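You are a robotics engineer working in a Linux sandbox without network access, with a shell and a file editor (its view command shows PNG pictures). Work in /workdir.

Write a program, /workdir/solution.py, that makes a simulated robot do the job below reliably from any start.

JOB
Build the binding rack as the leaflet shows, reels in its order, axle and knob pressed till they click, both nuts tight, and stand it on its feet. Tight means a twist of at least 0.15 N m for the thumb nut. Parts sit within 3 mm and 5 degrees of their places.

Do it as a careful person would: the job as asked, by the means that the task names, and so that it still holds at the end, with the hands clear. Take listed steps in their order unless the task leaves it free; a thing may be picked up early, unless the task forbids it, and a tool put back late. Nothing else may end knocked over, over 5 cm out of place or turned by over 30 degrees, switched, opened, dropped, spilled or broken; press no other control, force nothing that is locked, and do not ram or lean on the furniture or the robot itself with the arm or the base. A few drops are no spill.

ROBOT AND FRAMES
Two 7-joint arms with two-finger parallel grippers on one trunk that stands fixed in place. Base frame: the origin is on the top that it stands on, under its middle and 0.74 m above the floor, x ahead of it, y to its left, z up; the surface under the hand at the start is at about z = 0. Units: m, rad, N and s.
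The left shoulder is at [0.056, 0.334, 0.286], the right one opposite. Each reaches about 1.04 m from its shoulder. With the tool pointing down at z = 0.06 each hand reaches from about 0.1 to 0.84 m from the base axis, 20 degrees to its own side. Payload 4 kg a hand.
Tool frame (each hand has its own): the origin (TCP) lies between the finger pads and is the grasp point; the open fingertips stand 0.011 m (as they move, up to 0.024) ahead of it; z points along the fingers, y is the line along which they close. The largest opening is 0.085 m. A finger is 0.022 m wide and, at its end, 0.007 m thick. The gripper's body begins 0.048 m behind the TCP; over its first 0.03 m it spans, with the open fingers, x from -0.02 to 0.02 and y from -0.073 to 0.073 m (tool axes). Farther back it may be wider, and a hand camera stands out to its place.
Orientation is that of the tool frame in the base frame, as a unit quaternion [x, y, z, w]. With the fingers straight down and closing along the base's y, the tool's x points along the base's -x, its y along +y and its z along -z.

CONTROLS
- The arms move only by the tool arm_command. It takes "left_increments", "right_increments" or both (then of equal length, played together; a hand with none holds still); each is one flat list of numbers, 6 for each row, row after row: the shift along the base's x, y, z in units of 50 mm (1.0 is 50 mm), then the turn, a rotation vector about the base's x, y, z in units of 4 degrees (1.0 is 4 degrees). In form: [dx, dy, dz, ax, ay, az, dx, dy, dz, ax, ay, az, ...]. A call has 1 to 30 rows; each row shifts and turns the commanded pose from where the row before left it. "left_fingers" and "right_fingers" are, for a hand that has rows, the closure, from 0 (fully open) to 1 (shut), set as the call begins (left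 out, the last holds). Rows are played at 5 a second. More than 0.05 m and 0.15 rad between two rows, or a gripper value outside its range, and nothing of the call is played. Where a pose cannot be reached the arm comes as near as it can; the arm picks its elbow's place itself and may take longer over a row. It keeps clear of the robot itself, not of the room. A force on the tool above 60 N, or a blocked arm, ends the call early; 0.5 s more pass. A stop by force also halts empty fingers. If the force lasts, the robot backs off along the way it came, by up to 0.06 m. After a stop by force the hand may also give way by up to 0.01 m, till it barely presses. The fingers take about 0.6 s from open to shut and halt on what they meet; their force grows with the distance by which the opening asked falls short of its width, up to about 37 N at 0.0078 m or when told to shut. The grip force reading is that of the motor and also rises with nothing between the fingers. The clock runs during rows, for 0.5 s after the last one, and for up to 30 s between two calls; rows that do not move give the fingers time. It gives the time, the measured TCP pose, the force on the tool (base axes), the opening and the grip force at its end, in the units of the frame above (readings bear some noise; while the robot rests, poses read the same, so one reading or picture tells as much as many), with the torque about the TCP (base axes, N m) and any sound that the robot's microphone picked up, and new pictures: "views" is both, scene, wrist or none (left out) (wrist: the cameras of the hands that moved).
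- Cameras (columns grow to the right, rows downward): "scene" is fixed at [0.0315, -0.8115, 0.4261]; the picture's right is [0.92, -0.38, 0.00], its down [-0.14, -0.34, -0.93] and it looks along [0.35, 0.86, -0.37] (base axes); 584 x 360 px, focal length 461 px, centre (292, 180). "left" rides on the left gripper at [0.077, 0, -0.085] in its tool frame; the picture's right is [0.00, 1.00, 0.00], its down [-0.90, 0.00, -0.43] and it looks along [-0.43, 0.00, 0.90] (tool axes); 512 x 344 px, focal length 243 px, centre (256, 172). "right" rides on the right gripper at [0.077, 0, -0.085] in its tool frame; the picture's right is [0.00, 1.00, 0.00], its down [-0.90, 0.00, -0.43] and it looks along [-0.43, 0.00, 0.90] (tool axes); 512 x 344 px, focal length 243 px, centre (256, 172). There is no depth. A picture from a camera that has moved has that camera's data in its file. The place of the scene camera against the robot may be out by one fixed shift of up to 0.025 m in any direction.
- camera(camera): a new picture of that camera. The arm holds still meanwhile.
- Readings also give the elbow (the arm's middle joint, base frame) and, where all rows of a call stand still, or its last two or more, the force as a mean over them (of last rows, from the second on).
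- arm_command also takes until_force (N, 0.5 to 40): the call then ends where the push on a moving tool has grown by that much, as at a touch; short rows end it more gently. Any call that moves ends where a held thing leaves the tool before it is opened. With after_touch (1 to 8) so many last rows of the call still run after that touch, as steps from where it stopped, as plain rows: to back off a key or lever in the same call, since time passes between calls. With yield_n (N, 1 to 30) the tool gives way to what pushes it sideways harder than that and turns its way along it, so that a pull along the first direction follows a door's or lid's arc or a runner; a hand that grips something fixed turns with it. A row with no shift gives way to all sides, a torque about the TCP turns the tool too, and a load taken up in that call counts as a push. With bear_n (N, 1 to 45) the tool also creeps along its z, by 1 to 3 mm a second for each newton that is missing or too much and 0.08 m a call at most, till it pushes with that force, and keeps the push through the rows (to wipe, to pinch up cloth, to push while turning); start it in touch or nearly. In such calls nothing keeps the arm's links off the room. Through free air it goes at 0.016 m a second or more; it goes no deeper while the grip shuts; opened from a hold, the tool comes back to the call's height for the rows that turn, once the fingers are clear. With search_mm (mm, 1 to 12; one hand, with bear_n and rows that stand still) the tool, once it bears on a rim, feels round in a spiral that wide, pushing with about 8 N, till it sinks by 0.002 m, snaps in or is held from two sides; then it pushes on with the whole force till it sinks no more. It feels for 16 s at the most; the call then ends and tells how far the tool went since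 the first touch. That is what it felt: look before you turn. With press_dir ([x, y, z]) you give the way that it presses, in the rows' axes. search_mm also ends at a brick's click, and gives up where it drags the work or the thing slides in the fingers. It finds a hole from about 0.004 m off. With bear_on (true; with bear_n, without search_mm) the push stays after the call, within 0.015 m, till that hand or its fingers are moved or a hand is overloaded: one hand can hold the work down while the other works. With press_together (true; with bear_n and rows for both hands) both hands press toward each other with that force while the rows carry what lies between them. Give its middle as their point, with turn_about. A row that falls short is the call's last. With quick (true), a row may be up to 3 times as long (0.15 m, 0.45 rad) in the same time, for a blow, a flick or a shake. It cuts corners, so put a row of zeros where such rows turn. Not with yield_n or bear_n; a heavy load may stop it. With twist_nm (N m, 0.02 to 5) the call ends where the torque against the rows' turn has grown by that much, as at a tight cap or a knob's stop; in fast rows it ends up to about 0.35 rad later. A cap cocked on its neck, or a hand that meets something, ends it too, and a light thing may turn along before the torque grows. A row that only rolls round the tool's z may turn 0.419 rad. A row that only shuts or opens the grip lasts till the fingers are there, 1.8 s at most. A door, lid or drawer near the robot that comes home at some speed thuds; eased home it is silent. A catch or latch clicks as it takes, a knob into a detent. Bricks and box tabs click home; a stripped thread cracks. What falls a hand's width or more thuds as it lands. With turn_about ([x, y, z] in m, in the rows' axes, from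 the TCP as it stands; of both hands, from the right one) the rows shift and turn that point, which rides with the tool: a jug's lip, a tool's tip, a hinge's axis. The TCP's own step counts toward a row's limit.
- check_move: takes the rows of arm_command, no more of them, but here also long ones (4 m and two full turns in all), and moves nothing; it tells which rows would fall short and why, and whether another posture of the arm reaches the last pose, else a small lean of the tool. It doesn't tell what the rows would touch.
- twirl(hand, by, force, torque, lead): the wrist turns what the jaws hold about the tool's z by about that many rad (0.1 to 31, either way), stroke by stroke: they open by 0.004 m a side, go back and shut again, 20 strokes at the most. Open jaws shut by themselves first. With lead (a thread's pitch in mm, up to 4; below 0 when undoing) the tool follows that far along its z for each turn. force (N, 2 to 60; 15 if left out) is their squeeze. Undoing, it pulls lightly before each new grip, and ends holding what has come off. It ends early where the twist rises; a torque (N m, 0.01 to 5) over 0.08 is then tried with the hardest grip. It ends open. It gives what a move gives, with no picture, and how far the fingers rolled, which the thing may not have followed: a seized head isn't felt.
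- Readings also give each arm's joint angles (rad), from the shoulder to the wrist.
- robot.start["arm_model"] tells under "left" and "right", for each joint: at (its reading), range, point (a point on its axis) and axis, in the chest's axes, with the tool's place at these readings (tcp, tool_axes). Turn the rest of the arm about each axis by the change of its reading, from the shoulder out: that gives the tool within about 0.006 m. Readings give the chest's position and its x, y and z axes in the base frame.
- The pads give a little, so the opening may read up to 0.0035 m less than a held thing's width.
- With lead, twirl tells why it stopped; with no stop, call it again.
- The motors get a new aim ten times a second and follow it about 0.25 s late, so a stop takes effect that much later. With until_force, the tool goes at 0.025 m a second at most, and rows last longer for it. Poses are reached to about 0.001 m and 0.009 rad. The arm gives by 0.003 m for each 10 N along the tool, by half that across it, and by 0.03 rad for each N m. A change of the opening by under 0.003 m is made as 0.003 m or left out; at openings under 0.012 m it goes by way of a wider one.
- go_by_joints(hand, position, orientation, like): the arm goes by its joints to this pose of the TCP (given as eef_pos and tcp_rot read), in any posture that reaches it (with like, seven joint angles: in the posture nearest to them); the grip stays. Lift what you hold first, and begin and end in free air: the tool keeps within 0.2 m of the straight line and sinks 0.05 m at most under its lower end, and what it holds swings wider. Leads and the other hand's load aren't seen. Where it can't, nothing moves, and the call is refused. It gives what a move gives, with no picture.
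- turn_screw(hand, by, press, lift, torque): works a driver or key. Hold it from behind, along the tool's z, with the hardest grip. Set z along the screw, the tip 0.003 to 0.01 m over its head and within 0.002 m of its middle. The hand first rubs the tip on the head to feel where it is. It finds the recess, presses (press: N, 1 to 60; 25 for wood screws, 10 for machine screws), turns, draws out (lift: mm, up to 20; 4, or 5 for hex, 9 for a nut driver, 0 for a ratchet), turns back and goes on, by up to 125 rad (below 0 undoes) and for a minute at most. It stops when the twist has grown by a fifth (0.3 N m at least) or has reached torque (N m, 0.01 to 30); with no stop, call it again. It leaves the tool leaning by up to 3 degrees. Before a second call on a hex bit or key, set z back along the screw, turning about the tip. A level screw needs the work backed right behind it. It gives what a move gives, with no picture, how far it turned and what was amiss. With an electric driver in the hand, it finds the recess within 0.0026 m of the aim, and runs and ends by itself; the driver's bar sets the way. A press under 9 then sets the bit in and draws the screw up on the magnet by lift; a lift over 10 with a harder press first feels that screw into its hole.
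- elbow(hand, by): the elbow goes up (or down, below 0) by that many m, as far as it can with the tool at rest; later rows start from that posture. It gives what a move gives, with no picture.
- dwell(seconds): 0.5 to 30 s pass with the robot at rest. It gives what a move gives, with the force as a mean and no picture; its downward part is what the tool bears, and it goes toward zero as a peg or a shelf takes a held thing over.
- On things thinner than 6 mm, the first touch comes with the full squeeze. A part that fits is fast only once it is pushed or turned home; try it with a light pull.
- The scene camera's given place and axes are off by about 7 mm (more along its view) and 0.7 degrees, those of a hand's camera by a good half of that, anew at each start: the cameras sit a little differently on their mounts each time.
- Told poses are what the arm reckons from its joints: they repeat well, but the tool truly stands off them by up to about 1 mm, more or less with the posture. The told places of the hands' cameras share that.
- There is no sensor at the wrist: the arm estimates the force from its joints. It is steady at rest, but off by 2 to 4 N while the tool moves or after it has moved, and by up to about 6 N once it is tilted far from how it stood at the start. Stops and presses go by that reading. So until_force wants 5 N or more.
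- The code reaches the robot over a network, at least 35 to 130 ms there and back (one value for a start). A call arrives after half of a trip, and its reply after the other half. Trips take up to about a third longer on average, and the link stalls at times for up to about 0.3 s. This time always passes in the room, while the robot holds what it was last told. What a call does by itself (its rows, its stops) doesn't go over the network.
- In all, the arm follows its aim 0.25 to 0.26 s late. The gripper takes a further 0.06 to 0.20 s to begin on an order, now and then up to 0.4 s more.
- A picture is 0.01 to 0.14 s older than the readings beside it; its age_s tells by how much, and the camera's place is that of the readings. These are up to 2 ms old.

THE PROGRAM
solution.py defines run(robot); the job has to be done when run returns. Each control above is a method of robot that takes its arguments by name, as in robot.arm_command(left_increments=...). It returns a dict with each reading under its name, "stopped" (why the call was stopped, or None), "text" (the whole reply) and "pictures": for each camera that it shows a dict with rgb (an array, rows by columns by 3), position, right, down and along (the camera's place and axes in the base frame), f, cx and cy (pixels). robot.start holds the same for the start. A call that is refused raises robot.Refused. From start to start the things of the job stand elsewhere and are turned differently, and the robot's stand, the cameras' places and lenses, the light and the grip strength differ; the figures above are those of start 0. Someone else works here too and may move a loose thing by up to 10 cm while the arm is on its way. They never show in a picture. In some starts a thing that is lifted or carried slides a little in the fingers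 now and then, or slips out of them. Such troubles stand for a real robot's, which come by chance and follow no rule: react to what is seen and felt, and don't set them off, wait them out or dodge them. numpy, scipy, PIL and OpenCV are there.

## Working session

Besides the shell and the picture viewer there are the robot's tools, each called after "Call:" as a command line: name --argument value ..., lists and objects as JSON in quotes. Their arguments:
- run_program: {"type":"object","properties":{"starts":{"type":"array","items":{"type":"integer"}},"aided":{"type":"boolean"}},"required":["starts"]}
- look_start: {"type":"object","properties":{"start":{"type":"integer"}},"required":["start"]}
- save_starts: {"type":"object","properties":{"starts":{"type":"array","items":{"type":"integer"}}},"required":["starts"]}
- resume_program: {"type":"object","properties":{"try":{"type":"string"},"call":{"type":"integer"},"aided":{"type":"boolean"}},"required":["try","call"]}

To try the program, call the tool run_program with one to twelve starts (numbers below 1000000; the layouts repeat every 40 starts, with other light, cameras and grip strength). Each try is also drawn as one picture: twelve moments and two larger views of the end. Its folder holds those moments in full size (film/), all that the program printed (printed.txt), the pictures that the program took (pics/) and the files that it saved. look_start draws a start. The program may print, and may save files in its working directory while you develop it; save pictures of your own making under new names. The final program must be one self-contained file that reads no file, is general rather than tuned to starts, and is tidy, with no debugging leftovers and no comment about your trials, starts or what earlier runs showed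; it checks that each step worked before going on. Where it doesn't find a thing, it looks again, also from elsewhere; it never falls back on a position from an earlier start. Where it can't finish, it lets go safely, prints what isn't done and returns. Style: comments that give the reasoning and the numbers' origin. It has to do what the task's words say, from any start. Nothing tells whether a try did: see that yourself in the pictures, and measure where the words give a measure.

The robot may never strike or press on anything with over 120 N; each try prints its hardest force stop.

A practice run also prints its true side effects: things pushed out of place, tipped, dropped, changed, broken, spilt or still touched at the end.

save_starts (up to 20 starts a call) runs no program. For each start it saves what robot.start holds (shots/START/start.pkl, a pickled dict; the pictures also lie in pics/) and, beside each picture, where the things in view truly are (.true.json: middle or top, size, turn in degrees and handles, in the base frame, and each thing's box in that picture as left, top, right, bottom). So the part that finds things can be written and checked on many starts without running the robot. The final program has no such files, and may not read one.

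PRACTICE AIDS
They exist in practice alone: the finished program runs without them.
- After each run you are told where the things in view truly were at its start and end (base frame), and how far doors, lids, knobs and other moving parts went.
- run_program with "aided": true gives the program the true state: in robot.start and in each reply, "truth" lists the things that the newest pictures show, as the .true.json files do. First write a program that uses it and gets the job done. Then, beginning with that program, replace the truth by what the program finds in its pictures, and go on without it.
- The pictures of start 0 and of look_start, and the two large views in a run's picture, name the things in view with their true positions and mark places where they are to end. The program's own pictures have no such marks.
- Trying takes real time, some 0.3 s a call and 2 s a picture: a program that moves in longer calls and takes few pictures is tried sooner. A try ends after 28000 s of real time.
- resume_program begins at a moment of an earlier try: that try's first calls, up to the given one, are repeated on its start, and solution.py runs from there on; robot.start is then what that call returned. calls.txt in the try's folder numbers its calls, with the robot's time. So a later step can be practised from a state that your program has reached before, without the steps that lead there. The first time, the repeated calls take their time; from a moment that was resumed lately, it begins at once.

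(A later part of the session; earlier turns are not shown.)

```bash
cd /workdir && cat src/j_rack.py src/k_job.py
```

```text
# ------------------------------------------------------------------- handling the rack itself
# Seats on the frame. The axle's collar ends 3 mm over the board; a spacer and a reel add 40 mm.
AXLE_SEAT = Pose((BOARD - AXLE_STUB) * Z)
SPACER_SEATS = [Pose((BOARD + COLLAR_H + 0.04 * k) * Z) for k in range(5)]
REEL_SEATS = [seat.raised(TURNED['spacer'][1]) for seat in SPACER_SEATS[:4]]
SLEEVE_SEATS = [Pose(rod + (BOARD + k * TURNED['sleeve'][1]) * Z) for k in (0, 1) for rod in RODS]
CHEEK_SEAT = Pose((BOARD + 2 * TURNED['sleeve'][1]) * Z)
NUT_SEATS = [Pose(rod + CHEEK_SEAT.p + BOARD * Z) for rod in RODS]
KNOB_SEAT = CHEEK_SEAT.raised(BOARD)
NUT_TURNS = 6    # from where its thread catches down to the cheek: 6 mm at a pitch of 1 mm


def side_grips(kind, point, headings, leans, **options):
    """Grips on the rack by a hand that leans over to one of these headings (degrees)."""
    return [Grip(kind, lean, point, toward + 180 * (lean < 0), **options) for toward in headings for lean in leans]


# Grips in the frame's own axes. A reel is held from the stem's side, a sleeve from outside.
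REEL_GRIPS = [grip for seat in REEL_SEATS[1:3]
              for grip in side_grips('reel', seat.p, range(0, 181, 20), (55, 68, -55, -68), low=0.001)]
SLEEVE_GRIPS = [side_grips('sleeve', rod + 0.05 * Z, range(first, first + 161, 20), (55, 68, -55, -68), low=0.01)
                for rod, first in zip(RODS, (130, -110))]
BAR_GRIPS = [grip for sign in (-1, 1) for grip in side_grips(
    'frame', (0.06 * sign, RODS[0, 1], 0), [90 - 90 * sign], (38, 48, -62), width=BAR_TOP - FOOT)]
STEM_GRIPS = [grip for y in (-0.035, -0.01) for grip in side_grips(
    'frame', y * Y, [90], (0, 20, 40, -1, -20, -40, -60), width=2 * STEM_HALF)]
ROD_GRIPS = [Grip('rod', lean, rod, side, low=low) for rod in RODS for side in range(0, 360, 30)
             for lean, low in ((0, 0.165), (38, 0.10))]
NUT_GRIP = Grip('nut', 0, low=0.0045)
# The finished rack hangs level from the middle of its end cheek.
TOP_GRIPS = [Grip('cheek', lean, CHEEK_SEAT.p - 0.035 * Y, side, 2 * STEM_HALF)
             for lean in (0, 20, -20) for side in (90, -90)]


def tipped(pose, degrees):
    """The rack's pose when it is tipped over its feet's edge; at 90 it stands on them."""
    return pose @ Pose(FOOT * Y, turn(X, np.radians(degrees))) @ Pose(-FOOT * Y)


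class RackHandler(Handler):
    """Holds, shifts and tips the frame with all that is on it, and turns the nuts."""

    @property
    def frame(self):
        return self.all('frame')[0]

    def route_ways(self, hand, grips, route):
        """Ways that come straight in to a grip, take the frame through some poses, and go out again."""
        options = []
        for grip in grips:
            out = grip.pose @ Pose(-0.11 * Z)
            options.append((0, [route[0] @ out] + [pose @ grip.pose for pose in route] + [route[-1] @ out], grip))
        room = dict(opening=grips[0].opening, others=self.at_home(other(hand)))
        clear = self.room(hand, **room).line_clearance(*sample_lines([poses[:2] for _, poses, _ in options]))
        return self.ways(hand, [option for option, gap in zip(options, clear) if gap > 0],
                         without=self.frame, **room)

    def moves(self, grips, route, limit=np.inf):
        """The best ways of either hand, up to a cost, to take the frame along a route if nothing stands on that."""
        others = [self.fixtures, spheres_of(t for t in self.things if self.frame not in (t, t.carrier))]
        for a, b in zip(route, route[1:]):
            for share in np.linspace(0, 1, 2 + int(np.dot(a.distance(b), (1, 0.15)) / 0.02))[1:]:
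                with supposing(self.frame, a.toward(b, share)):
                    places = spheres_of([self.frame])[:, :2]
                    if room_taken(self.frame, others, 0.002) or (places > self.corner - 0.02).any() \
                            or (places < self.corner - (BENCH_DEPTH, BENCH_WIDTH) + 0.05).any():
                        return []
        ways = [way for hand in HANDS for way in self.route_ways(hand, grips, route) if way.cost < limit]
        return list(itertools.islice(filter(self.leads_to, sorted(ways, key=lambda way: way.cost)[:6]), 2))

    def reach_round(self, way):
        """From the start of a way, measure the rack and put the open fingers round it."""
        hand, grip, expected = way.hand, way.tag, self.frame.pose
        self.measure(self.look(hand), self.frame)
        if np.dot(self.frame.pose.distance(expected), (1, 0.1)) > 0.012:
            raise Trouble('the frame has been moved')
        at = self.frame.pose @ grip.pose
        self.way_out[hand] = grip.opening, 0, at @ Pose(-0.11 * Z)
        self.move(hand, at @ Pose(-0.06 * Z))
        if self.move(hand, at, step=0.005, touch=TOUCH + 3):
            self.frame.lost = True
            raise Trouble('the fingers met something at the frame')
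        self.settle(hand, at)

    def move_rack(self, ways):
        """Take the frame along its route by the best way that a path leads to; False if none."""
        way = next(filter(self.approach, ways), None)
        if not way:
            return False
        hand, grip = way.hand, way.tag
        self.reach_round(way)
        self.close_on(hand, self.frame, grip)
        self.held[hand], self.hold[hand] = self.frame, grip.pose.inverse()
        # The rack's small correction since the planning applies to its whole route.
        correction = self.pose(hand) @ way.poses[1].inverse()
        correction = lying(flat(correction.p), correction.yaw)
        try:
            for pose in way.poses[2:-2]:
                self.move(hand, correction @ pose, step=0.01)
            self.move(hand, (correction @ way.poses[-2]).raised(0.002), step=0.01)
            self.move(hand, self.pose(hand).raised(-0.006), step=0.002, touch=TOUCH + 3)
        except Trouble:
            self.frame.lost = True
            raise
        finally:
            self.held[hand] = None
            self.way_out[hand] = grip.opening, 0, self.pose(hand) @ Pose(-0.11 * Z)
        self.frame.pose = correction @ way.poses[-2] @ grip.pose.inverse()
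        self.withdraw(hand)
        self.measure(self.look(hand), self.frame)
        return True

    def shifts(self, pose):
        """Ways to bring the lying frame to a pose.

        Bare or finished it is carried just over the bench or what lies on that, so that a
        slip does no harm. With loose parts on it, it is slid.
        """
        start, riders = self.frame.pose, self.frame.riders
        carries = [] if riders else itertools.product((STEM_GRIPS, ROD_GRIPS), (0.006, 0.04))
        for grips, lift in [(TOP_GRIPS, 0.006)] if riders and riders[-1].kind == 'knob' else carries:
            route = [start] + [start.toward(pose, share).raised(lift) for share in (0, 0.5, 1)] + [pose]
            if ways := self.moves(grips, route):
                return ways
        return self.moves(BAR_GRIPS, [start, pose])

    def tippings(self, limit):
        return self.moves(REEL_GRIPS, [tipped(self.frame.pose, degrees) for degrees in range(0, 91, 15)], limit)

    def screw_plans(self, nut):
        """(cost, way to hold the rack, ways to turn the nut with the other hand).

        On its own the rack turns along before a nut is tight. A hold on a reel or on the
        other rod keeps it back. A stroke of three quarters of a turn is best: what the nut
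        sits off the pads' middle then lies across them, and the next grip takes it out.
        """
        plans, options = [], []
        for stroke, spin in itertools.product((4.5, 3.0, 1.5), spins('nut')[::2]):
            at = nut.pose @ spin @ NUT_GRIP.pose
            rolled = [at @ lying(0 * Z, stroke * k / 3) for k in range(4)]
            options.append((0.5 * (4.5 - stroke), [at.raised(0.05)] + rolled, stroke))
        far_rod = int(np.linalg.norm(nut.seat.p[:2] - RODS[:, :2], axis=1).argmax())
        for hand in HANDS:
            holds = [way for grips in (REEL_GRIPS, SLEEVE_GRIPS[far_rod])
                     for way in self.route_ways(hand, grips, [self.frame.pose])]
            tried = []
            for hold in sorted(holds, key=lambda way: way.cost + self.slipperiness(way, nut)):
                if len(tried) < 6 and all(np.linalg.norm(hold.poses[0].p - p) > 0.06 for p in tried):
                    tried.append(hold.poses[0].p)
                    body = self.arms[hand].body(hold.q_end, hold.tag.opening) + [0, 0, 0, 0.01]
                    turns = self.ways(other(hand), options, opening=NUT_GRIP.opening, mate=self.frame, others=body)
                    plans += [(hold.cost + way.cost, hold, turns) for way in turns[:1]]
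        return sorted(plans, key=lambda plan: plan[0] + self.slipperiness(plan[1], nut))

    @staticmethod
    def slipperiness(hold, nut):
        """A cost for a hold that the rack, turning about the nut, would slide along and not push on."""
        tool = hold.poses[1]
        return 1.5 * (tool.R[:, 1] @ unit(flat(tool.p - nut.pose.p))) ** 2

    def screw(self, nut, plans):
        """Turn a nut down and tighten it by the best plan that paths lead to; False if none."""
        for _, hold, turns in plans[:4]:
            if not self.approach(hold):
                continue
            self.reach_round(hold)
            hand = other(hold.hand)
            self.set_opening(hand, NUT_GRIP.opening)
            way = self.reach(turns)
            if way:
                self.measure(self.look(hand), self.frame)
                at = Pose(nut.pose.at(NUT_GRIP.pose.p), way.poses[1].R)
                self.way_out[hand] = NUT_GRIP.opening, way.poses[0].p[2], way.poses[0]
                if self.move(hand, at, step=0.005, touch=TOUCH + 3):
                    raise Trouble('the fingers met something at the nut')
                self.turn_tight(hand, nut, at, way.tag, hold)
                self.withdraw(hand)
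                self.go_home(hand)
            self.withdraw(hold.hand)
            if way:
                return True
        return False

    def turn_tight(self, hand, nut, at, stroke, hold):
        """Spin a nut down and tighten it, in strokes that begin at the pose at.

        While it runs freely the other hand stays open, so that the rack can centre itself
        under the turning fingers.
        """
        stopped = None
        while not stopped and nut.turned + stroke < (NUT_TURNS - 0.2) * 2 * np.pi:
            with self.stroke(hand, nut, at, 0):
                stopped = self.roll(hand, stroke, twist_nm=0.6)
        self.close_on(hold.hand, self.frame, hold.tag)
        while not self.wrench(hand, nut, at, stroke):
            if nut.turned > (NUT_TURNS + 3) * 2 * np.pi:
                nut.lost = True
                raise Trouble('the nut turns and turns without getting tight')
        if nut.turned < (NUT_TURNS - 0.5) * 2 * np.pi:
            raise Trouble('the nut sticks before it is down')

    def wrench(self, hand, nut, at, stroke):
        """One slow stroke on a nut; tells whether that got it tight.

        The arm's torque reading is too rough to tell. But the nut is an octagon, so fingers
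        that turn further than it are forced apart by its corners. Asked for 6 mm less than
        its width they squeeze with 28 N, and on flats 10 mm long it takes 0.28 N m to force
        them, and more with friction. The job asks for 0.15 N m.
        """
        with self.stroke(hand, nut, at, 0.018):
            least = self.opening(hand)
            for _ in range(int(stroke / 0.2)):
                if stopped := self.roll(hand, 0.2):
                    raise Trouble(f'the {hand} hand was {stopped}')
                least = min(least, self.opening(hand))
                if self.opening(hand) > least + 0.00055:
                    return True
        return False

    @contextlib.contextmanager
    def stroke(self, hand, nut, at, opening):
        """Grip a nut for turning; afterwards count its turn, let go and roll back."""
        self.settle(hand, at)
        self.close_on(hand, nut, NUT_GRIP, opening)
        # A light push makes the thread catch, and leaves room for the nut's way down.
        self.rows(hand, [[0, 0, -0.0015, 0, 0, 0]])
        yield
        rolled = (at.yaw - self.pose(hand).yaw + 0.1) % (2 * np.pi) - 0.1
        nut.turned += rolled
        self.set_opening(hand, NUT_GRIP.opening)
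        self.roll(hand, -rolled)


# ---------------------------------------------------------------------------------- the job
STACK = [('spacer', SPACER_SEATS[0])] + [
    step for k in range(4) for step in (('reel', REEL_SEATS[k]), ('spacer', SPACER_SEATS[k + 1]))]
STEPS = ([('axle', AXLE_SEAT)] + STACK + [('sleeve', seat) for seat in SLEEVE_SEATS]
         + [('cheek', CHEEK_SEAT)] + [('nut', seat) for seat in NUT_SEATS] + [('knob', KNOB_SEAT)])
THREAD = 0.019           # length of a rod's thread, at whose end a part can rest on the shank
# How far over its seat a part may stop and be let go. A nut sinks 6 mm before its thread
# catches. The cheek has to be past the rods' shoulders, 8 mm over its seat.
SLACK = {'axle': 0.008, 'cheek': 0.004, 'nut': 0.0085, 'knob': 0.007}
# Where else over its seat a part can come to rest on its shaft.
PERCHES = {'nut': (0.003, 0.0065), 'knob': (0.002,), 'axle': (0.003,)}
TRIES = 10
EASY = 1.5               # a way that costs more comes close to things or to the joints' ends


class Job(RackHandler):
    def __init__(self, robot):
        super().__init__(robot)
        self.done = 0            # steps of STEPS that are finished
        self.fast = set()        # parts that have clicked home or are tight
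        self.cleared = set()     # things that were moved out of the way for the task at hand

    def place_for(self, step):
        kind, seat = STEPS[step]
        return Place(self.frame, seat, AXLE_STUB if kind == 'axle' else TIP_Z - seat.p[2], SLACK.get(kind, 0.008))

    def parts_for(self, step):
        kind, seat = STEPS[step]
        colour = self.order[REEL_SEATS.index(seat)] if kind == 'reel' else None
        return [part for part in self.all(kind) if part.colour == colour and part not in self.frame.riders[:step]]

    def find_lost(self):
        """Find what is astray. A part may have slid down its shaft or back into the holder."""
        for thing in sorted((t for t in self.things if t.lost), key=lambda t: t.carrier is not None):
            places = [(thing.carrier, thing.seat)] if thing.carrier or thing.pose.p[2] < 0.002 else []
            if thing is self.frame:
                pose = thing.pose
                degrees = np.degrees(np.arccos(np.clip(pose.R[2, 2], -1, 1)))
                places = [(None, tipped(pose, end - degrees)) for end in (0, 90)]
                places = [(None, p.raised(z - p.p[2])) for (_, p), z in zip(places, (0, -FOOT))]
            elif thing.kind in TURNED or thing.kind == 'cheek':
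                seats = [(self.all('holder')[0], seat) for kind, seat in HOLDER_SEATS if kind == thing.kind]
                if self.done < len(STEPS) and thing in self.parts_for(self.done):
                    seat = STEPS[self.done][1]
                    seats += [(self.frame, seat.raised(dz)) for dz in (0, *PERCHES.get(thing.kind, ()))]
                    if thing.kind in ('sleeve', 'cheek'):
                        seats += [(self.frame, Pose(flat(seat.p) + (TIP_Z - THREAD) * Z))]
                places += [(carrier, seat) for carrier, seat in seats
                           if np.hypot(*(carrier.pose.at(seat.p) - thing.pose.p)[:2]) < 0.02]
            self.find(thing, places)

    def relocate(self, thing, poses, wanted):
        """Move a thing to the first of these poses that it can get to and where wanted() holds."""
        for pose in poses:
            place = Place(None, pose)
            if thing is self.frame:
                ways = self.shifts(pose)
            else:
                ways = list(itertools.islice(self.plans([thing], place), 2))
            with supposing(thing, pose):
                if not (ways and wanted()):
                    continue
            if thing is self.frame:
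                if self.move_rack(ways):
                    return True
            elif hand := self.fetch(ways):
                self.lower(hand, place)
                self.let_go(hand, place)
                return True
        return False

    def make_room(self, wanted, things):
        """Move one of these things, or of their neighbours, to where wanted() holds.

        Grips with room to spare come first. If no single move does it, a neighbour is
        cleared away to give the next try more room.
        """
        def helps(thing, pose):
            with supposing(thing, pose):
                return wanted()

        def spots(thing):
            return self.free_poses(thing)[:60 if thing.kind in BOARDS else 6]

        neighbours = self.neighbours(things)
        culprits = things[:1] + [thing for thing in neighbours if helps(thing, Pose((-2, 0, 0)))]
        if (any(self.relocate(thing, spots(thing), wanted) for thing in culprits)
                or any(thing is not self.frame and any(helps(thing, pose) for pose in spots(thing)[:2])
                       and self.rescue(thing) for thing in culprits)
                or any(self.relocate(thing, spots(thing), wanted) for thing in things[1:])):
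            return
        for thing in neighbours:
            away = [pose for pose in self.free_poses(thing)
                    if all(np.linalg.norm(pose.p - near.middle) > 0.25 for near in things)]
            if thing not in self.cleared and self.relocate(thing, away[:6], lambda: True):
                return self.cleared.add(thing)
        raise NoRoom(things)

    def workable(self):
        """Whether, with the frame where it is, a hand gets to each seat and to both nuts with ease."""
        before = [(thing, thing.carrier, thing.seat) for thing in self.things if thing.carrier is not self.frame]
        try:
            for step in range(self.done, len(STEPS)):
                place, part = self.place_for(step), self.parts_for(step)[0]
                part.put_on(self.frame, place.seat)
                if part.kind == 'nut':
                    costs = (cost - 1 for cost, *_ in self.screw_plans(part))
                else:
                    costs = (way.cost for grip in grips(part, USUAL_LEANS.get(part.kind, (38, 0))) for hand in HANDS
                             for way in self.put_ways(hand, part, grip.pose.inverse(), grip.opening, place))
                if not any(cost < EASY for cost in costs):
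                    return False
            return True
        finally:
            for thing, carrier, seat in before:
                thing.put_on(carrier, seat)

    def neighbours(self, things):
        """The loose things near these, the nearest first."""
        loose = {t: min(np.linalg.norm(flat(t.middle - thing.middle)) for thing in things) for t in self.things
                 if t.carrier is None and t.kind not in ('leaflet', 'holder', 'axle') and t not in things}
        return sorted((t for t in loose if loose[t] < 0.3), key=loose.get)

    def install(self):
        """Put the next part on."""
        place, parts = self.place_for(self.done), self.parts_for(self.done)
        if any(part.carrier is self.frame and part.seat.distance(place.seat)[0] < place.slack for part in parts):
            return
        hand = next((hand for hand in HANDS if self.held[hand] in parts), None)
        for _ in range(5):
            hand = hand or self.fetch(self.plans(parts, place))
            if hand:
                part = self.held[hand]
                part.turned = 0.0
                self.lower(hand, place)
                if part.kind in ('axle', 'knob') and self.press(hand):
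                    self.fast.add(part)
                return self.let_go(hand, place)
            self.make_room(lambda: any(self.plans(parts, place)),
                           [part for part in parts if part.carrier is None][:1] + [self.frame])
        raise Trouble(f'the {parts[0].name} cannot be taken as its seat requires')

    def press_home(self, part):
        """Press on a part's top with shut fingertips till it clicks."""
        top = part.pose.at((0, 0, part.height)) + (finger_reach(0) + 0.025) * Z
        ways = []
        for hand in HANDS:
            poses = [Pose(top, tool_axes(side)) for side in np.radians(np.arange(0, 360, 30))]
            ways += self.ways(hand, [(0, [pose.raised(0.03), pose.raised(-0.025)], None) for pose in poses],
                              opening=0.0, mate=self.frame, others=self.at_home(other(hand)))
        for way in sorted(ways, key=lambda way: way.cost)[:6]:
            hand = way.hand
            self.go_home(other(hand))
            if self.reach([way]):
                self.measure(self.look(hand), self.frame)
                self.set_opening(hand, 0)
                self.way_out[hand] = 0, way.poses[0].p[2], way.poses[0]
                self.settle(hand, Pose(flat(part.pose.p) + top[2] * Z, way.poses[0].R))
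                self.heard.clear()
                touched = self.move(hand, self.pose(hand).raised(-0.032), step=0.004, touch=TOUCH)
                if not (touched and (self.clicked() or self.press(hand))):
                    part.lost = True
                    raise Trouble(f'the {part.name} did not click')
                self.withdraw(hand)
                return
        raise Trouble(f'no free way leads to the top of the {part.name}')

    def tighten(self, nut):
        for _ in range(3):
            if self.screw(nut, self.screw_plans(nut)):
                return
            self.make_room(lambda: self.screw_plans(nut), [self.frame])
        raise Trouble('the hands find no room to tighten a nut')

    def step(self):
        """Put the next part on, and make it fast if it is one of those."""
        self.install()
        part = self.frame.riders[self.done]
        if part not in self.fast and part.kind in ('axle', 'knob', 'nut'):
            (self.tighten if part.kind == 'nut' else self.press_home)(part)
            self.fast.add(part)
        self.done += 1

    def stand_up(self):
        """Tip the rack onto its feet, first turning it to where an arm can do that with ease."""
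        for limit in EASY * np.array([1, 1.5, 2, 3]):
            if self.frame.fallen or self.move_rack(self.tippings(limit)):
                return
            with contextlib.suppress(NoRoom):
                self.make_room(lambda: self.tippings(limit), [self.frame])
        raise Trouble('the hands find no room to stand the rack up')

    def sort_out(self):
        """Make a fresh start: hands out of close quarters and empty, all things found and in the open."""
        for hand in sorted(HANDS, key=lambda hand: -self.pose(hand).p[2]):
            self.withdraw(hand)
        # Where only the frame has strayed, the next part can stay in the hand.
        kept = self.parts_for(self.done) if self.frame.lost and self.done < len(STEPS) else []
        self.find_lost()
        for hand in HANDS:
            if self.held[hand] and self.held[hand] not in kept:
                self.put_down(hand)
        for thing in self.things:
            if thing.askew and not any(self.held.values()):
                self.rescue(thing)

    def persist(self, task):
        """Do a task; after each mishap sort things out and go at it again."""
        self.cleared.clear()
        tries = 0
        while tries < TRIES:
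            try:
                self.sort_out()
                return task()
            except (Trouble, self.robot.Refused) as mishap:
                print('Mishap:', mishap)
                tries += 1
                if isinstance(mishap, NoRoom):
                    # Only if things lie otherwise than thought can planning again help.
                    tries += 3
                    for thing in mishap.things:
                        thing.lost = True
        raise Trouble('that did not get better with more tries')

    def prepare(self):
        """While the frame is bare and easy to carry, move it if it lies badly for the work to come."""
        for _ in range(4):
            if self.workable():
                return
            with contextlib.suppress(NoRoom):
                self.make_room(self.workable, [self.frame])

    def build(self):
        self.persist(self.prepare)
        while self.done < len(STEPS):
            self.persist(self.step)
        self.persist(self.stand_up)

    def park(self):
        """Put down what the hands still hold and take them out of the way, as far as that works."""
        for action, hand in itertools.product((self.withdraw, self.put_down, self.go_home), HANDS):
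            if self.homes and (self.held[hand] or action != self.put_down):
                with contextlib.suppress(Trouble, self.robot.Refused):
                    action(hand)


def run(robot):
    job = Job(robot)
    try:
        job.survey()
        job.build()
    except (Trouble, robot.Refused) as mishap:
        left = [kind for kind, _ in STEPS[job.done:]]
        print(f'Stopped: {mishap}. Not done:', ', '.join(left + ['standing the rack up']))
    else:
        print('The rack is built and stands on its feet.')
    job.park()
```

```bash
cd /workdir && cat src/e_motion.py src/h_look.py
```

```text
# ------------------------------------------------------------------------ moving the hands
class Way:
    """A planned run of one hand through some poses, with its first and last posture."""

    def __init__(self, cost, hand, poses, q, q_end, tag):
        self.cost, self.hand, self.poses, self.q, self.q_end, self.tag = cost, hand, poses, q, q_end, tag


class Hands:
    """The robot's controls, with planning against what is known of the bench."""

    def __init__(self, robot):
        self.robot, self.reading = robot, robot.start
        self.arms = {hand: Arm(robot.start, hand) for hand in HANDS}
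        self.mounts = {hand: np.zeros(6) for hand in HANDS}
        self.held = dict.fromkeys(HANDS)         # the thing in each hand
        self.hold = dict.fromkeys(HANDS)         # and its pose in the tool frame
        self.way_out = dict.fromkeys(HANDS)      # see withdraw()
        self.things = []
        self.heard = []
        # Until they are seen, the walls count as just clear of the arms, and all up to the
        # top of the axle as solid.
        reach = np.vstack([self.body(hand) for hand in HANDS])
        self.corner = (reach[:, :2] + reach[:, 3:]).max(0).clip(min=(0.64, 0.39))
        self.floor = 0.23

    # ---- state
    def pose(self, hand):
        return Pose(self.reading[hand + '_eef_pos'],
                    Rotation.from_quat(self.reading[hand + '_tcp_rot']).as_matrix())

    def joints(self, hand):
        return np.array(self.reading[hand + '_joint angles'])

    def opening(self, hand):
        return self.reading[hand + '_gripper_width']

    def force(self, hand):
        return np.array(self.reading[hand + '_ft_force'])

    def body(self, hand):
        return self.arms[hand].body(self.joints(hand), self.opening(hand))

    def call(self, control, **arguments):
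        self.reading = getattr(self.robot, control)(**arguments)
        self.heard += [text[6:].strip() for text in self.reading['text'].splitlines()
                       if text.startswith('heard:')]
        for hand, thing in self.held.items():
            if thing is not None:
                thing.pose = self.pose(hand) @ self.hold[hand]
        return self.reading['stopped']

    def view(self, hand, picture):
        return View(picture, self.mounts[hand], self.pose(hand), self.opening(hand),
                    np.vstack([MAST, self.arms[hand].column, self.body(other(hand))]))

    def look(self, hand):
        """A picture from this hand, once it has come to rest."""
        self.rest(hand)
        return self.view(hand, self.robot.camera(camera=hand)['pictures'][hand])

    # ---- straight moves
    def rows(self, hand, rows, **options):
        """Play rows of (shift, rotation vector); gives the reason if the call was stopped."""
        rows = np.reshape(rows, (-1, 6)) / np.repeat([0.05, np.radians(4)], 3)
        for first in range(0, len(rows), 30):
            options[hand + '_increments'] = rows[first:first + 30].ravel().tolist()
            stopped = self.call('arm_command', **options)
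            if stopped:
                return stopped
        return None

    def rest(self, hand, rows=1, **options):
        return self.rows(hand, np.zeros((rows, 6)), **options)

    def move(self, hand, goal, step=0.02, touch=None):
        """Go straight to a pose. With touch (N), stop at such a push and tell if there was one."""
        now = self.pose(hand)
        change = np.append(goal.p - now.p, to_rotvec(goal.R @ now.R.T))
        shift, spin = now.distance(goal)
        count = int(max(shift / step, spin / 0.08)) + 1
        # Shorter first and last rows keep the lagging arm on the line and let it settle.
        shares = np.r_[0.5, np.ones(count - 1), 0.35, 0.15] / count
        stopped = self.rows(hand, np.outer(shares, change), **({'until_force': touch} if touch else {}))
        self.check_hold(hand)
        if stopped and not (touch and 'as much as was asked' in stopped):
            raise Trouble(f'the {hand} hand was {stopped}')
        if not stopped and not touch and self.pose(hand).distance(goal)[0] > 0.006:
            raise Trouble(f'the {hand} hand fell short of its goal')
        return bool(stopped)

    def settle(self, hand, goal, point=(0, 0, 0)):
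        """Go to a pose, and bring one point of the tool frame as near to its place as can be.

        The controller ignores changes of under about 1 mm, so each correction rides on a
        small hop.
        """
        self.move(hand, goal)
        for _ in range(3):
            self.rest(hand)
            error = goal.at(point) - self.pose(hand).at(point)
            if np.linalg.norm(error) < 0.0007:
                break
            self.rows(hand, [[*(error + 0.0015 * Z), 0, 0, 0], [0, 0, -0.0015, 0, 0, 0]])

    def roll(self, hand, angle, step=0.4, **options):
        """Roll about the tool's z, in rows of at most step; gives the reason if it was stopped."""
        count = int(abs(angle) / step) + 1
        return self.rows(hand, [[0, 0, 0, *self.pose(hand).R[:, 2] * angle / count]] * count + [[0] * 6], **options)

    def press(self, hand):
        """Push down harder and harder, then ease off; tells whether there was a click.

        The arm is springy, so that a step of 2 mm adds about 5 N. Push fits take 45 N at most.
        """
        self.heard.clear()
        top, free, steps = self.pose(hand).p[2], self.force(hand)[2], 0
        while not self.clicked() and self.force(hand)[2] - free < 50 and steps < 20:
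            if self.rows(hand, [[0, 0, -0.002, 0, 0, 0], [0] * 6]):
                return self.clicked()
            steps += 1
        spring = self.pose(hand).p[2] - (top - 0.002 * steps)
        self.rows(hand, [[0, 0, spring / 4, 0, 0, 0]] * 4 + [[0] * 6])
        return self.clicked()

    def clicked(self):
        return any('snap' in sound or 'click' in sound for sound in self.heard)

    def set_opening(self, hand, opening):
        if abs(self.opening(hand) - opening) > 0.002 or opening == 0:
            self.rest(hand, **{hand + '_fingers': float(np.clip(1 - opening / FULL_OPENING, 0, 1))})

    def check_hold(self, hand):
        thing = self.held[hand]
        if thing is not None and self.opening(hand) < min(thing.gripped - 0.003, 0.7 * thing.gripped):
            self.held[hand] = None
            thing.lost = True
            raise Trouble(f'the {thing.name} slipped out of the {hand} hand')

    def withdraw(self, hand):
        """Leave close quarters by the way in: straight up to a height, then to a pose.

        Whoever takes the hand close to something notes these in way_out, with the opening
        for empty fingers, so that it also gets out when a step breaks off.
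        """
        if self.way_out[hand]:
            opening, height, pose = self.way_out[hand]
            if self.held[hand] is None:
                self.set_opening(hand, opening)
            if self.pose(hand).p[2] < height - 0.003:
                self.move(hand, self.pose(hand).raised(height - self.pose(hand).p[2]), step=0.012)
            self.move(hand, pose)
            self.way_out[hand] = None

    # ---- planning
    def room(self, hand, opening=None, load=None, mate=None, others=None, without=None, snug=False):
        """The obstacles for one arm.

        load is (thing, its pose in the tool frame), and mate the thing that it goes onto or
        comes off. others are spheres for the other arm, if that is not where it will be.
        without is a thing to leave out. With snug, the fingers keep no margin from things.
        """
        if load is None and self.held[hand] is not None:
            load = self.held[hand], self.hold[hand]
        gone = load[0] if load else without
        carried = [gone, *gone.riders] if gone else []
        mates = [t for t in ([mate, *mate.riders] if mate else []) if t not in carried]
        things = spheres_of(t for t in self.things if t not in carried + mates and not t.lost)
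        return Room(self.arms[hand], cores(things) if snug else things,
                    np.vstack([MAST, self.body(other(hand)) if others is None else others]),
                    self.corner, self.floor, self.opening(hand) if opening is None else opening,
                    load[0].boxes(load[1]) if load else [], np.vstack([spheres_of(mates)] + [things] * snug))

    def ways(self, hand, options, **room):
        """Plan options of (cost, poses, tag); gives each option's best Way, the best first."""
        ways = {}
        if options:
            for cost, k, *ends in self.room(hand, **room).postures([o[:2] for o in options], self.joints(hand)):
                _, poses, tag = options[k]
                across = max(0, poses[-1].p[1] * (-1 if hand == 'left' else 1))
                ways.setdefault(k, Way(cost + 4 * across, hand, poses, *ends, tag))
        return sorted(ways.values(), key=lambda way: way.cost)

    def travel(self, hand, q, tight=False):
        """Go by the joints to a posture; False if no way is found.

        Unless things are tight, the way gives everything a berth, the other arm a wide one.
        """
        room = self.room(hand, others=self.body(other(hand)) + (0, 0, 0, 0 if tight else 0.02))
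        path = room.path(self.joints(hand), q, 0.004 if tight else 0.015)
        for node in path or []:
            self.move_joints(hand, self.joints(hand), node)
        return path is not None

    def move_joints(self, hand, q0, q1):
        """One straight move of the joints.

        go_by_joints takes a detour where the tool would stray 0.2 m from its line or sink
        0.05 m under its lower end, and refuses some moves. So a move is halved till it keeps
        well within those bounds and is accepted; a short one can also be made in rows.
        """
        _, _, p, R = self.arms[hand].forward(np.linspace(q0, q1, 11))
        strays = np.linalg.norm(p - np.linspace(p[0], p[-1], 11), axis=1).max()
        if strays < 0.1 and p[:, 2].min() > min(p[0, 2], p[-1, 2]) - 0.025:
            try:
                stopped = self.call('go_by_joints', hand=hand, position=p[-1].tolist(), like=q1.tolist(),
                                    orientation=Rotation.from_matrix(R[-1]).as_quat().tolist())
            except self.robot.Refused:
                if np.abs(q1 - q0).max() < 0.25:
                    self.move(hand, Pose(p[-1], R[-1]))
                    return
            else:
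                self.check_hold(hand)
                if stopped:
                    raise Trouble(f'the {hand} arm was {stopped}')
                return
        self.move_joints(hand, q0, (q0 + q1) / 2)
        self.move_joints(hand, (q0 + q1) / 2, q1)

    def reach(self, ways):
        """Go to the first pose of the best of these ways that a path leads to, if any."""
        tries = [(way, False) for way in ways[:6]] + [(way, True) for way in ways[:2]]
        return next((way for way, tight in tries if self.travel(way.hand, way.q, tight)), None)

    def view_options(self, target, distance, sides, leans=(0.0,)):
        """Poses that put a point in the middle of the picture; the first side is preferred."""
        options = []
        for side, lean in itertools.product(sides, leans):
            R = tool_axes(side, lean)
            pose = Pose(target - R @ (CAMERA_AT + distance * CAMERA_ALONG), R)
            options.append((abs(wrap(side - sides[0])) + 2 * abs(lean - leans[0]), [pose], None))
        return options


def other(hand):
    return HANDS[1 - HANDS.index(hand)]


# ------------------------------------------------------------------- keeping track of things
# A tour of the bench: hand, the point looked at, and the camera's heading in degrees. The
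# headings differ widely, which is what tells a camera's mount error from a thing's place.
# The right arm goes first, since the left one may stand close by a wall not yet seen.
TOUR = [('right', (0.42, 0.10), -90), ('right', (0.18, -0.15), 0), ('right', (0.30, -0.45), 90),
        ('right', (0.48, -0.25), -135), ('left', (0.33, 0.0), 90), ('left', (0.13, 0.22), 0),
        ('left', (0.48, 0.36), -90), ('left', (0.20, 0.50), -45)]
# Play in the fingers, in level axes with y along their closing. Mostly a thing sits as it was
# taken, which is known better than one view can tell. Its weight can pull it some way down
# the pads, and a knock can shift or turn it between them.
SNUG = np.array([0.0006, 0.0004, 0.0006, 0.005, 0.012, 0.005])
SLID = np.array([0.0008, 0.0005, 0.005, 0.005, 0.015, 0.005])
KNOCKED = np.array([0.005, 0.0005, 0.005, 0.005, 0.15, 0.005])


class Lookout(Hands):
    """Finds the things of the job, and finds them again."""

    def __init__(self, robot):
        super().__init__(robot)
        self.order, self.homes = None, {}
        self.fixtures = np.vstack([MAST] + [arm.column for arm in self.arms.values()])

    def all(self, kind):
        return [thing for thing in self.things if thing.kind == kind]

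    def look_at(self, hand, point, side, distance=0.52):
        """A view of a point on the bench from about this heading, or None if out of reach."""
        point = np.append(np.minimum(point[:2], self.corner - 0.12), 0)
        sides = side + np.radians([0, 20, -20, 40, -40, 70, -70])
        options = [(cost + 8 * more, poses, tag) for more in (0, 0.06)
                   for cost, poses, tag in self.view_options(point, distance + more, sides, (0.0, 0.25))]
        return self.look(hand) if self.reach(self.ways(hand, options)) else None

    def survey(self):
        """Find the walls and all things, read the leaflet, and calibrate the cameras."""
        views = [self.view(hand, self.robot.start['pictures'][hand]) for hand in HANDS]
        for shift in ((0, 0), (-0.06, 0.06), (0.06, -0.06)):
            for hand, point, side in TOUR:
                self.corner = np.array([old if new is None else new
                                        for old, new in zip(self.corner, find_corner(views))])
                view = self.look_at(hand, np.add(point, shift), np.radians(side) + 8 * shift[0])
                views += [view] if view else []
            self.things = identify(views, self.corner, self.fixtures) or []
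            self.order = self.things and read_leaflet(views, self.all('leaflet')[0])
            if self.order:
                break
            # Something may have been moved meanwhile, so the next tour counts alone.
            views = views[-1:]
        else:
            raise Trouble('not all parts were found, or the leaflet could not be read')
        self.floor = 0.0
        self.find_homes()

    def find_homes(self):
        """Each hand waits high up on its own side, as far out as the wall allows."""
        for hand, sign in zip(HANDS, (1, -1)):
            options = [(10 * k / 8, [Pose(self.arms[hand].shoulder * (1, 1, 0) + 0.25 * level(a) + 0.45 * Z,
                                          tool_axes(a))], None)
                       for k, a in enumerate(sign * np.radians(np.arange(45, -46, -15)))]
            self.homes[hand] = self.ways(hand, options, others=np.zeros((0, 4)))[0]

    def at_home(self, hand):
        """The arm's spheres when it is out of the other one's way."""
        return self.arms[hand].body(self.homes[hand].q, self.opening(hand))

    def go_home(self, hand):
        if np.abs(self.joints(hand) - self.homes[hand].q).max() > 0.3 and not self.reach([self.homes[hand]]):
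            raise Trouble(f'the {hand} arm found no way back')

    def measure(self, view, thing):
        """Correct the pose of a thing that is not held; None if it is out of view."""
        found = refit([view], thing, self.things)
        if found is False:
            # It may have gone with what it sits on.
            thing.lost = (thing.carrier or thing).lost = True
            raise Trouble(f'the {thing.name} is no longer where it was')
        return found

    def measure_hold(self, view, hand):
        """Correct the pose of the held thing in the fingers, where it shows."""
        thing, tool = self.held[hand], self.pose(hand)
        guesses = ([(thing.pose, SNUG, 0.07)] + [(thing.pose.raised(-dz), SLID, 0.07) for dz in (0, 0.006, 0.012)]
                   + [(thing.pose, KNOCKED, 0.2)])
        refit([view], thing, [], guesses, lying(tool.p, heading(tool.R[:, 1]) + np.pi / 2))
        self.hold[hand] = tool.inverse() @ thing.pose

    def free_hands(self, point):
        """The empty hands, the one on this point's side first."""
        return [hand for hand in HANDS[::1 if point[1] > 0 else -1] if self.held[hand] is None]

    def look_round(self, point, distance, count=3):
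        """Views of a point from headings that lie at least 60 degrees apart."""
        views = []
        for hand in self.free_hands(point):
            self.go_home(other(hand))
            self.set_opening(hand, FULL_OPENING)
            options = [(2 * abs(lean) + 8 * more, poses, None) for more in (0, 0.08) for lean in (0.0, 0.3, -0.3)
                       for _, poses, _ in self.view_options(
                           point, distance + more, np.radians(np.arange(0, 360, 30)), [lean])]
            while len(views) < count:
                fresh = [option for option in options
                         if all(abs(wrap(option[1][0].yaw - view.tool.yaw)) > 1 for view in views)]
                if not self.reach(self.ways(hand, fresh)):
                    break
                views.append(self.look(hand))
            if len(views) == count:
                break
        return views

    def searches(self, point):
        """Ever wider searches round a point, as views and the corners of what they cover."""
        low, high = self.corner - (BENCH_DEPTH, BENCH_WIDTH), self.corner - 0.005
        point = np.append(point[:2].clip(low + 0.05, high - 0.05), 0.02)
        for distance, reach in ((0.34, 0.17), (0.5, 0.4)):
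            yield self.look_round(point, distance), (point[:2] - reach).clip(min=low), (point[:2] + reach).clip(max=high)
        views = []
        for hand, spot, side in TOUR:
            hand = hand if self.held[hand] is None else other(hand)
            self.go_home(other(hand))
            views += filter(None, [self.look_at(hand, spot, np.radians(side), 0.46)])
        yield views, low, high

    def spot(self, thing, places, views, low, high):
        """Seek a thing in some views: at these places (carrier, seat), else anywhere. Tells if it was found."""
        known = [t for t in self.things if not t.lost and t.carrier is not thing]
        before, shares = (thing.carrier, thing.seat), []
        for carrier, seat in places:
            thing.put_on(carrier, seat)
            refit(views, carrier or thing, known + thing.riders)
            shares.append((support(views, thing, known + thing.riders), carrier, thing.seat))
        share, carrier, seat = max(shares, key=lambda entry: entry[0], default=(0, None, None))
        thing.put_on(*before)
        askew = False
        if share < least_share(thing) + 0.05:
            found = views and Search(views, low, high, thing, known, self.fixtures).result()
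            if not found:
                return False
            carrier, (seat, askew) = None, found
            # What seems to lie askew right at one of the seats does sit there.
            middle = thing.height / 2 * Z
            for apart, *place in sorted(((np.linalg.norm((c.pose @ s).at(middle) - seat.at(middle)), c, s)
                                         for c, s in places if c), key=lambda entry: entry[0])[:1]:
                if apart < 0.006:
                    (carrier, seat), askew = place, False
        thing.put_on(carrier, seat)
        thing.askew = askew
        return True

    def find(self, thing, places=()):
        """Find a lost thing. What only a wide search shows is looked at again from close by."""
        # While something tall is astray, the hands stay above it.
        self.floor = 0.23 if thing.kind in ('frame', 'holder', 'axle') else 0.0
        thing.lost, thing.askew, found = True, False, False
        for wide, search in enumerate(self.searches(thing.middle)):
            if self.spot(thing, places, *search):
                found = True
                if not wide or self.spot(thing, places, *next(self.searches(thing.middle))):
                    break
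        if not found:
            raise Trouble(f'the {thing.name} is nowhere to be seen')
        thing.lost, self.floor = False, 0.0
```

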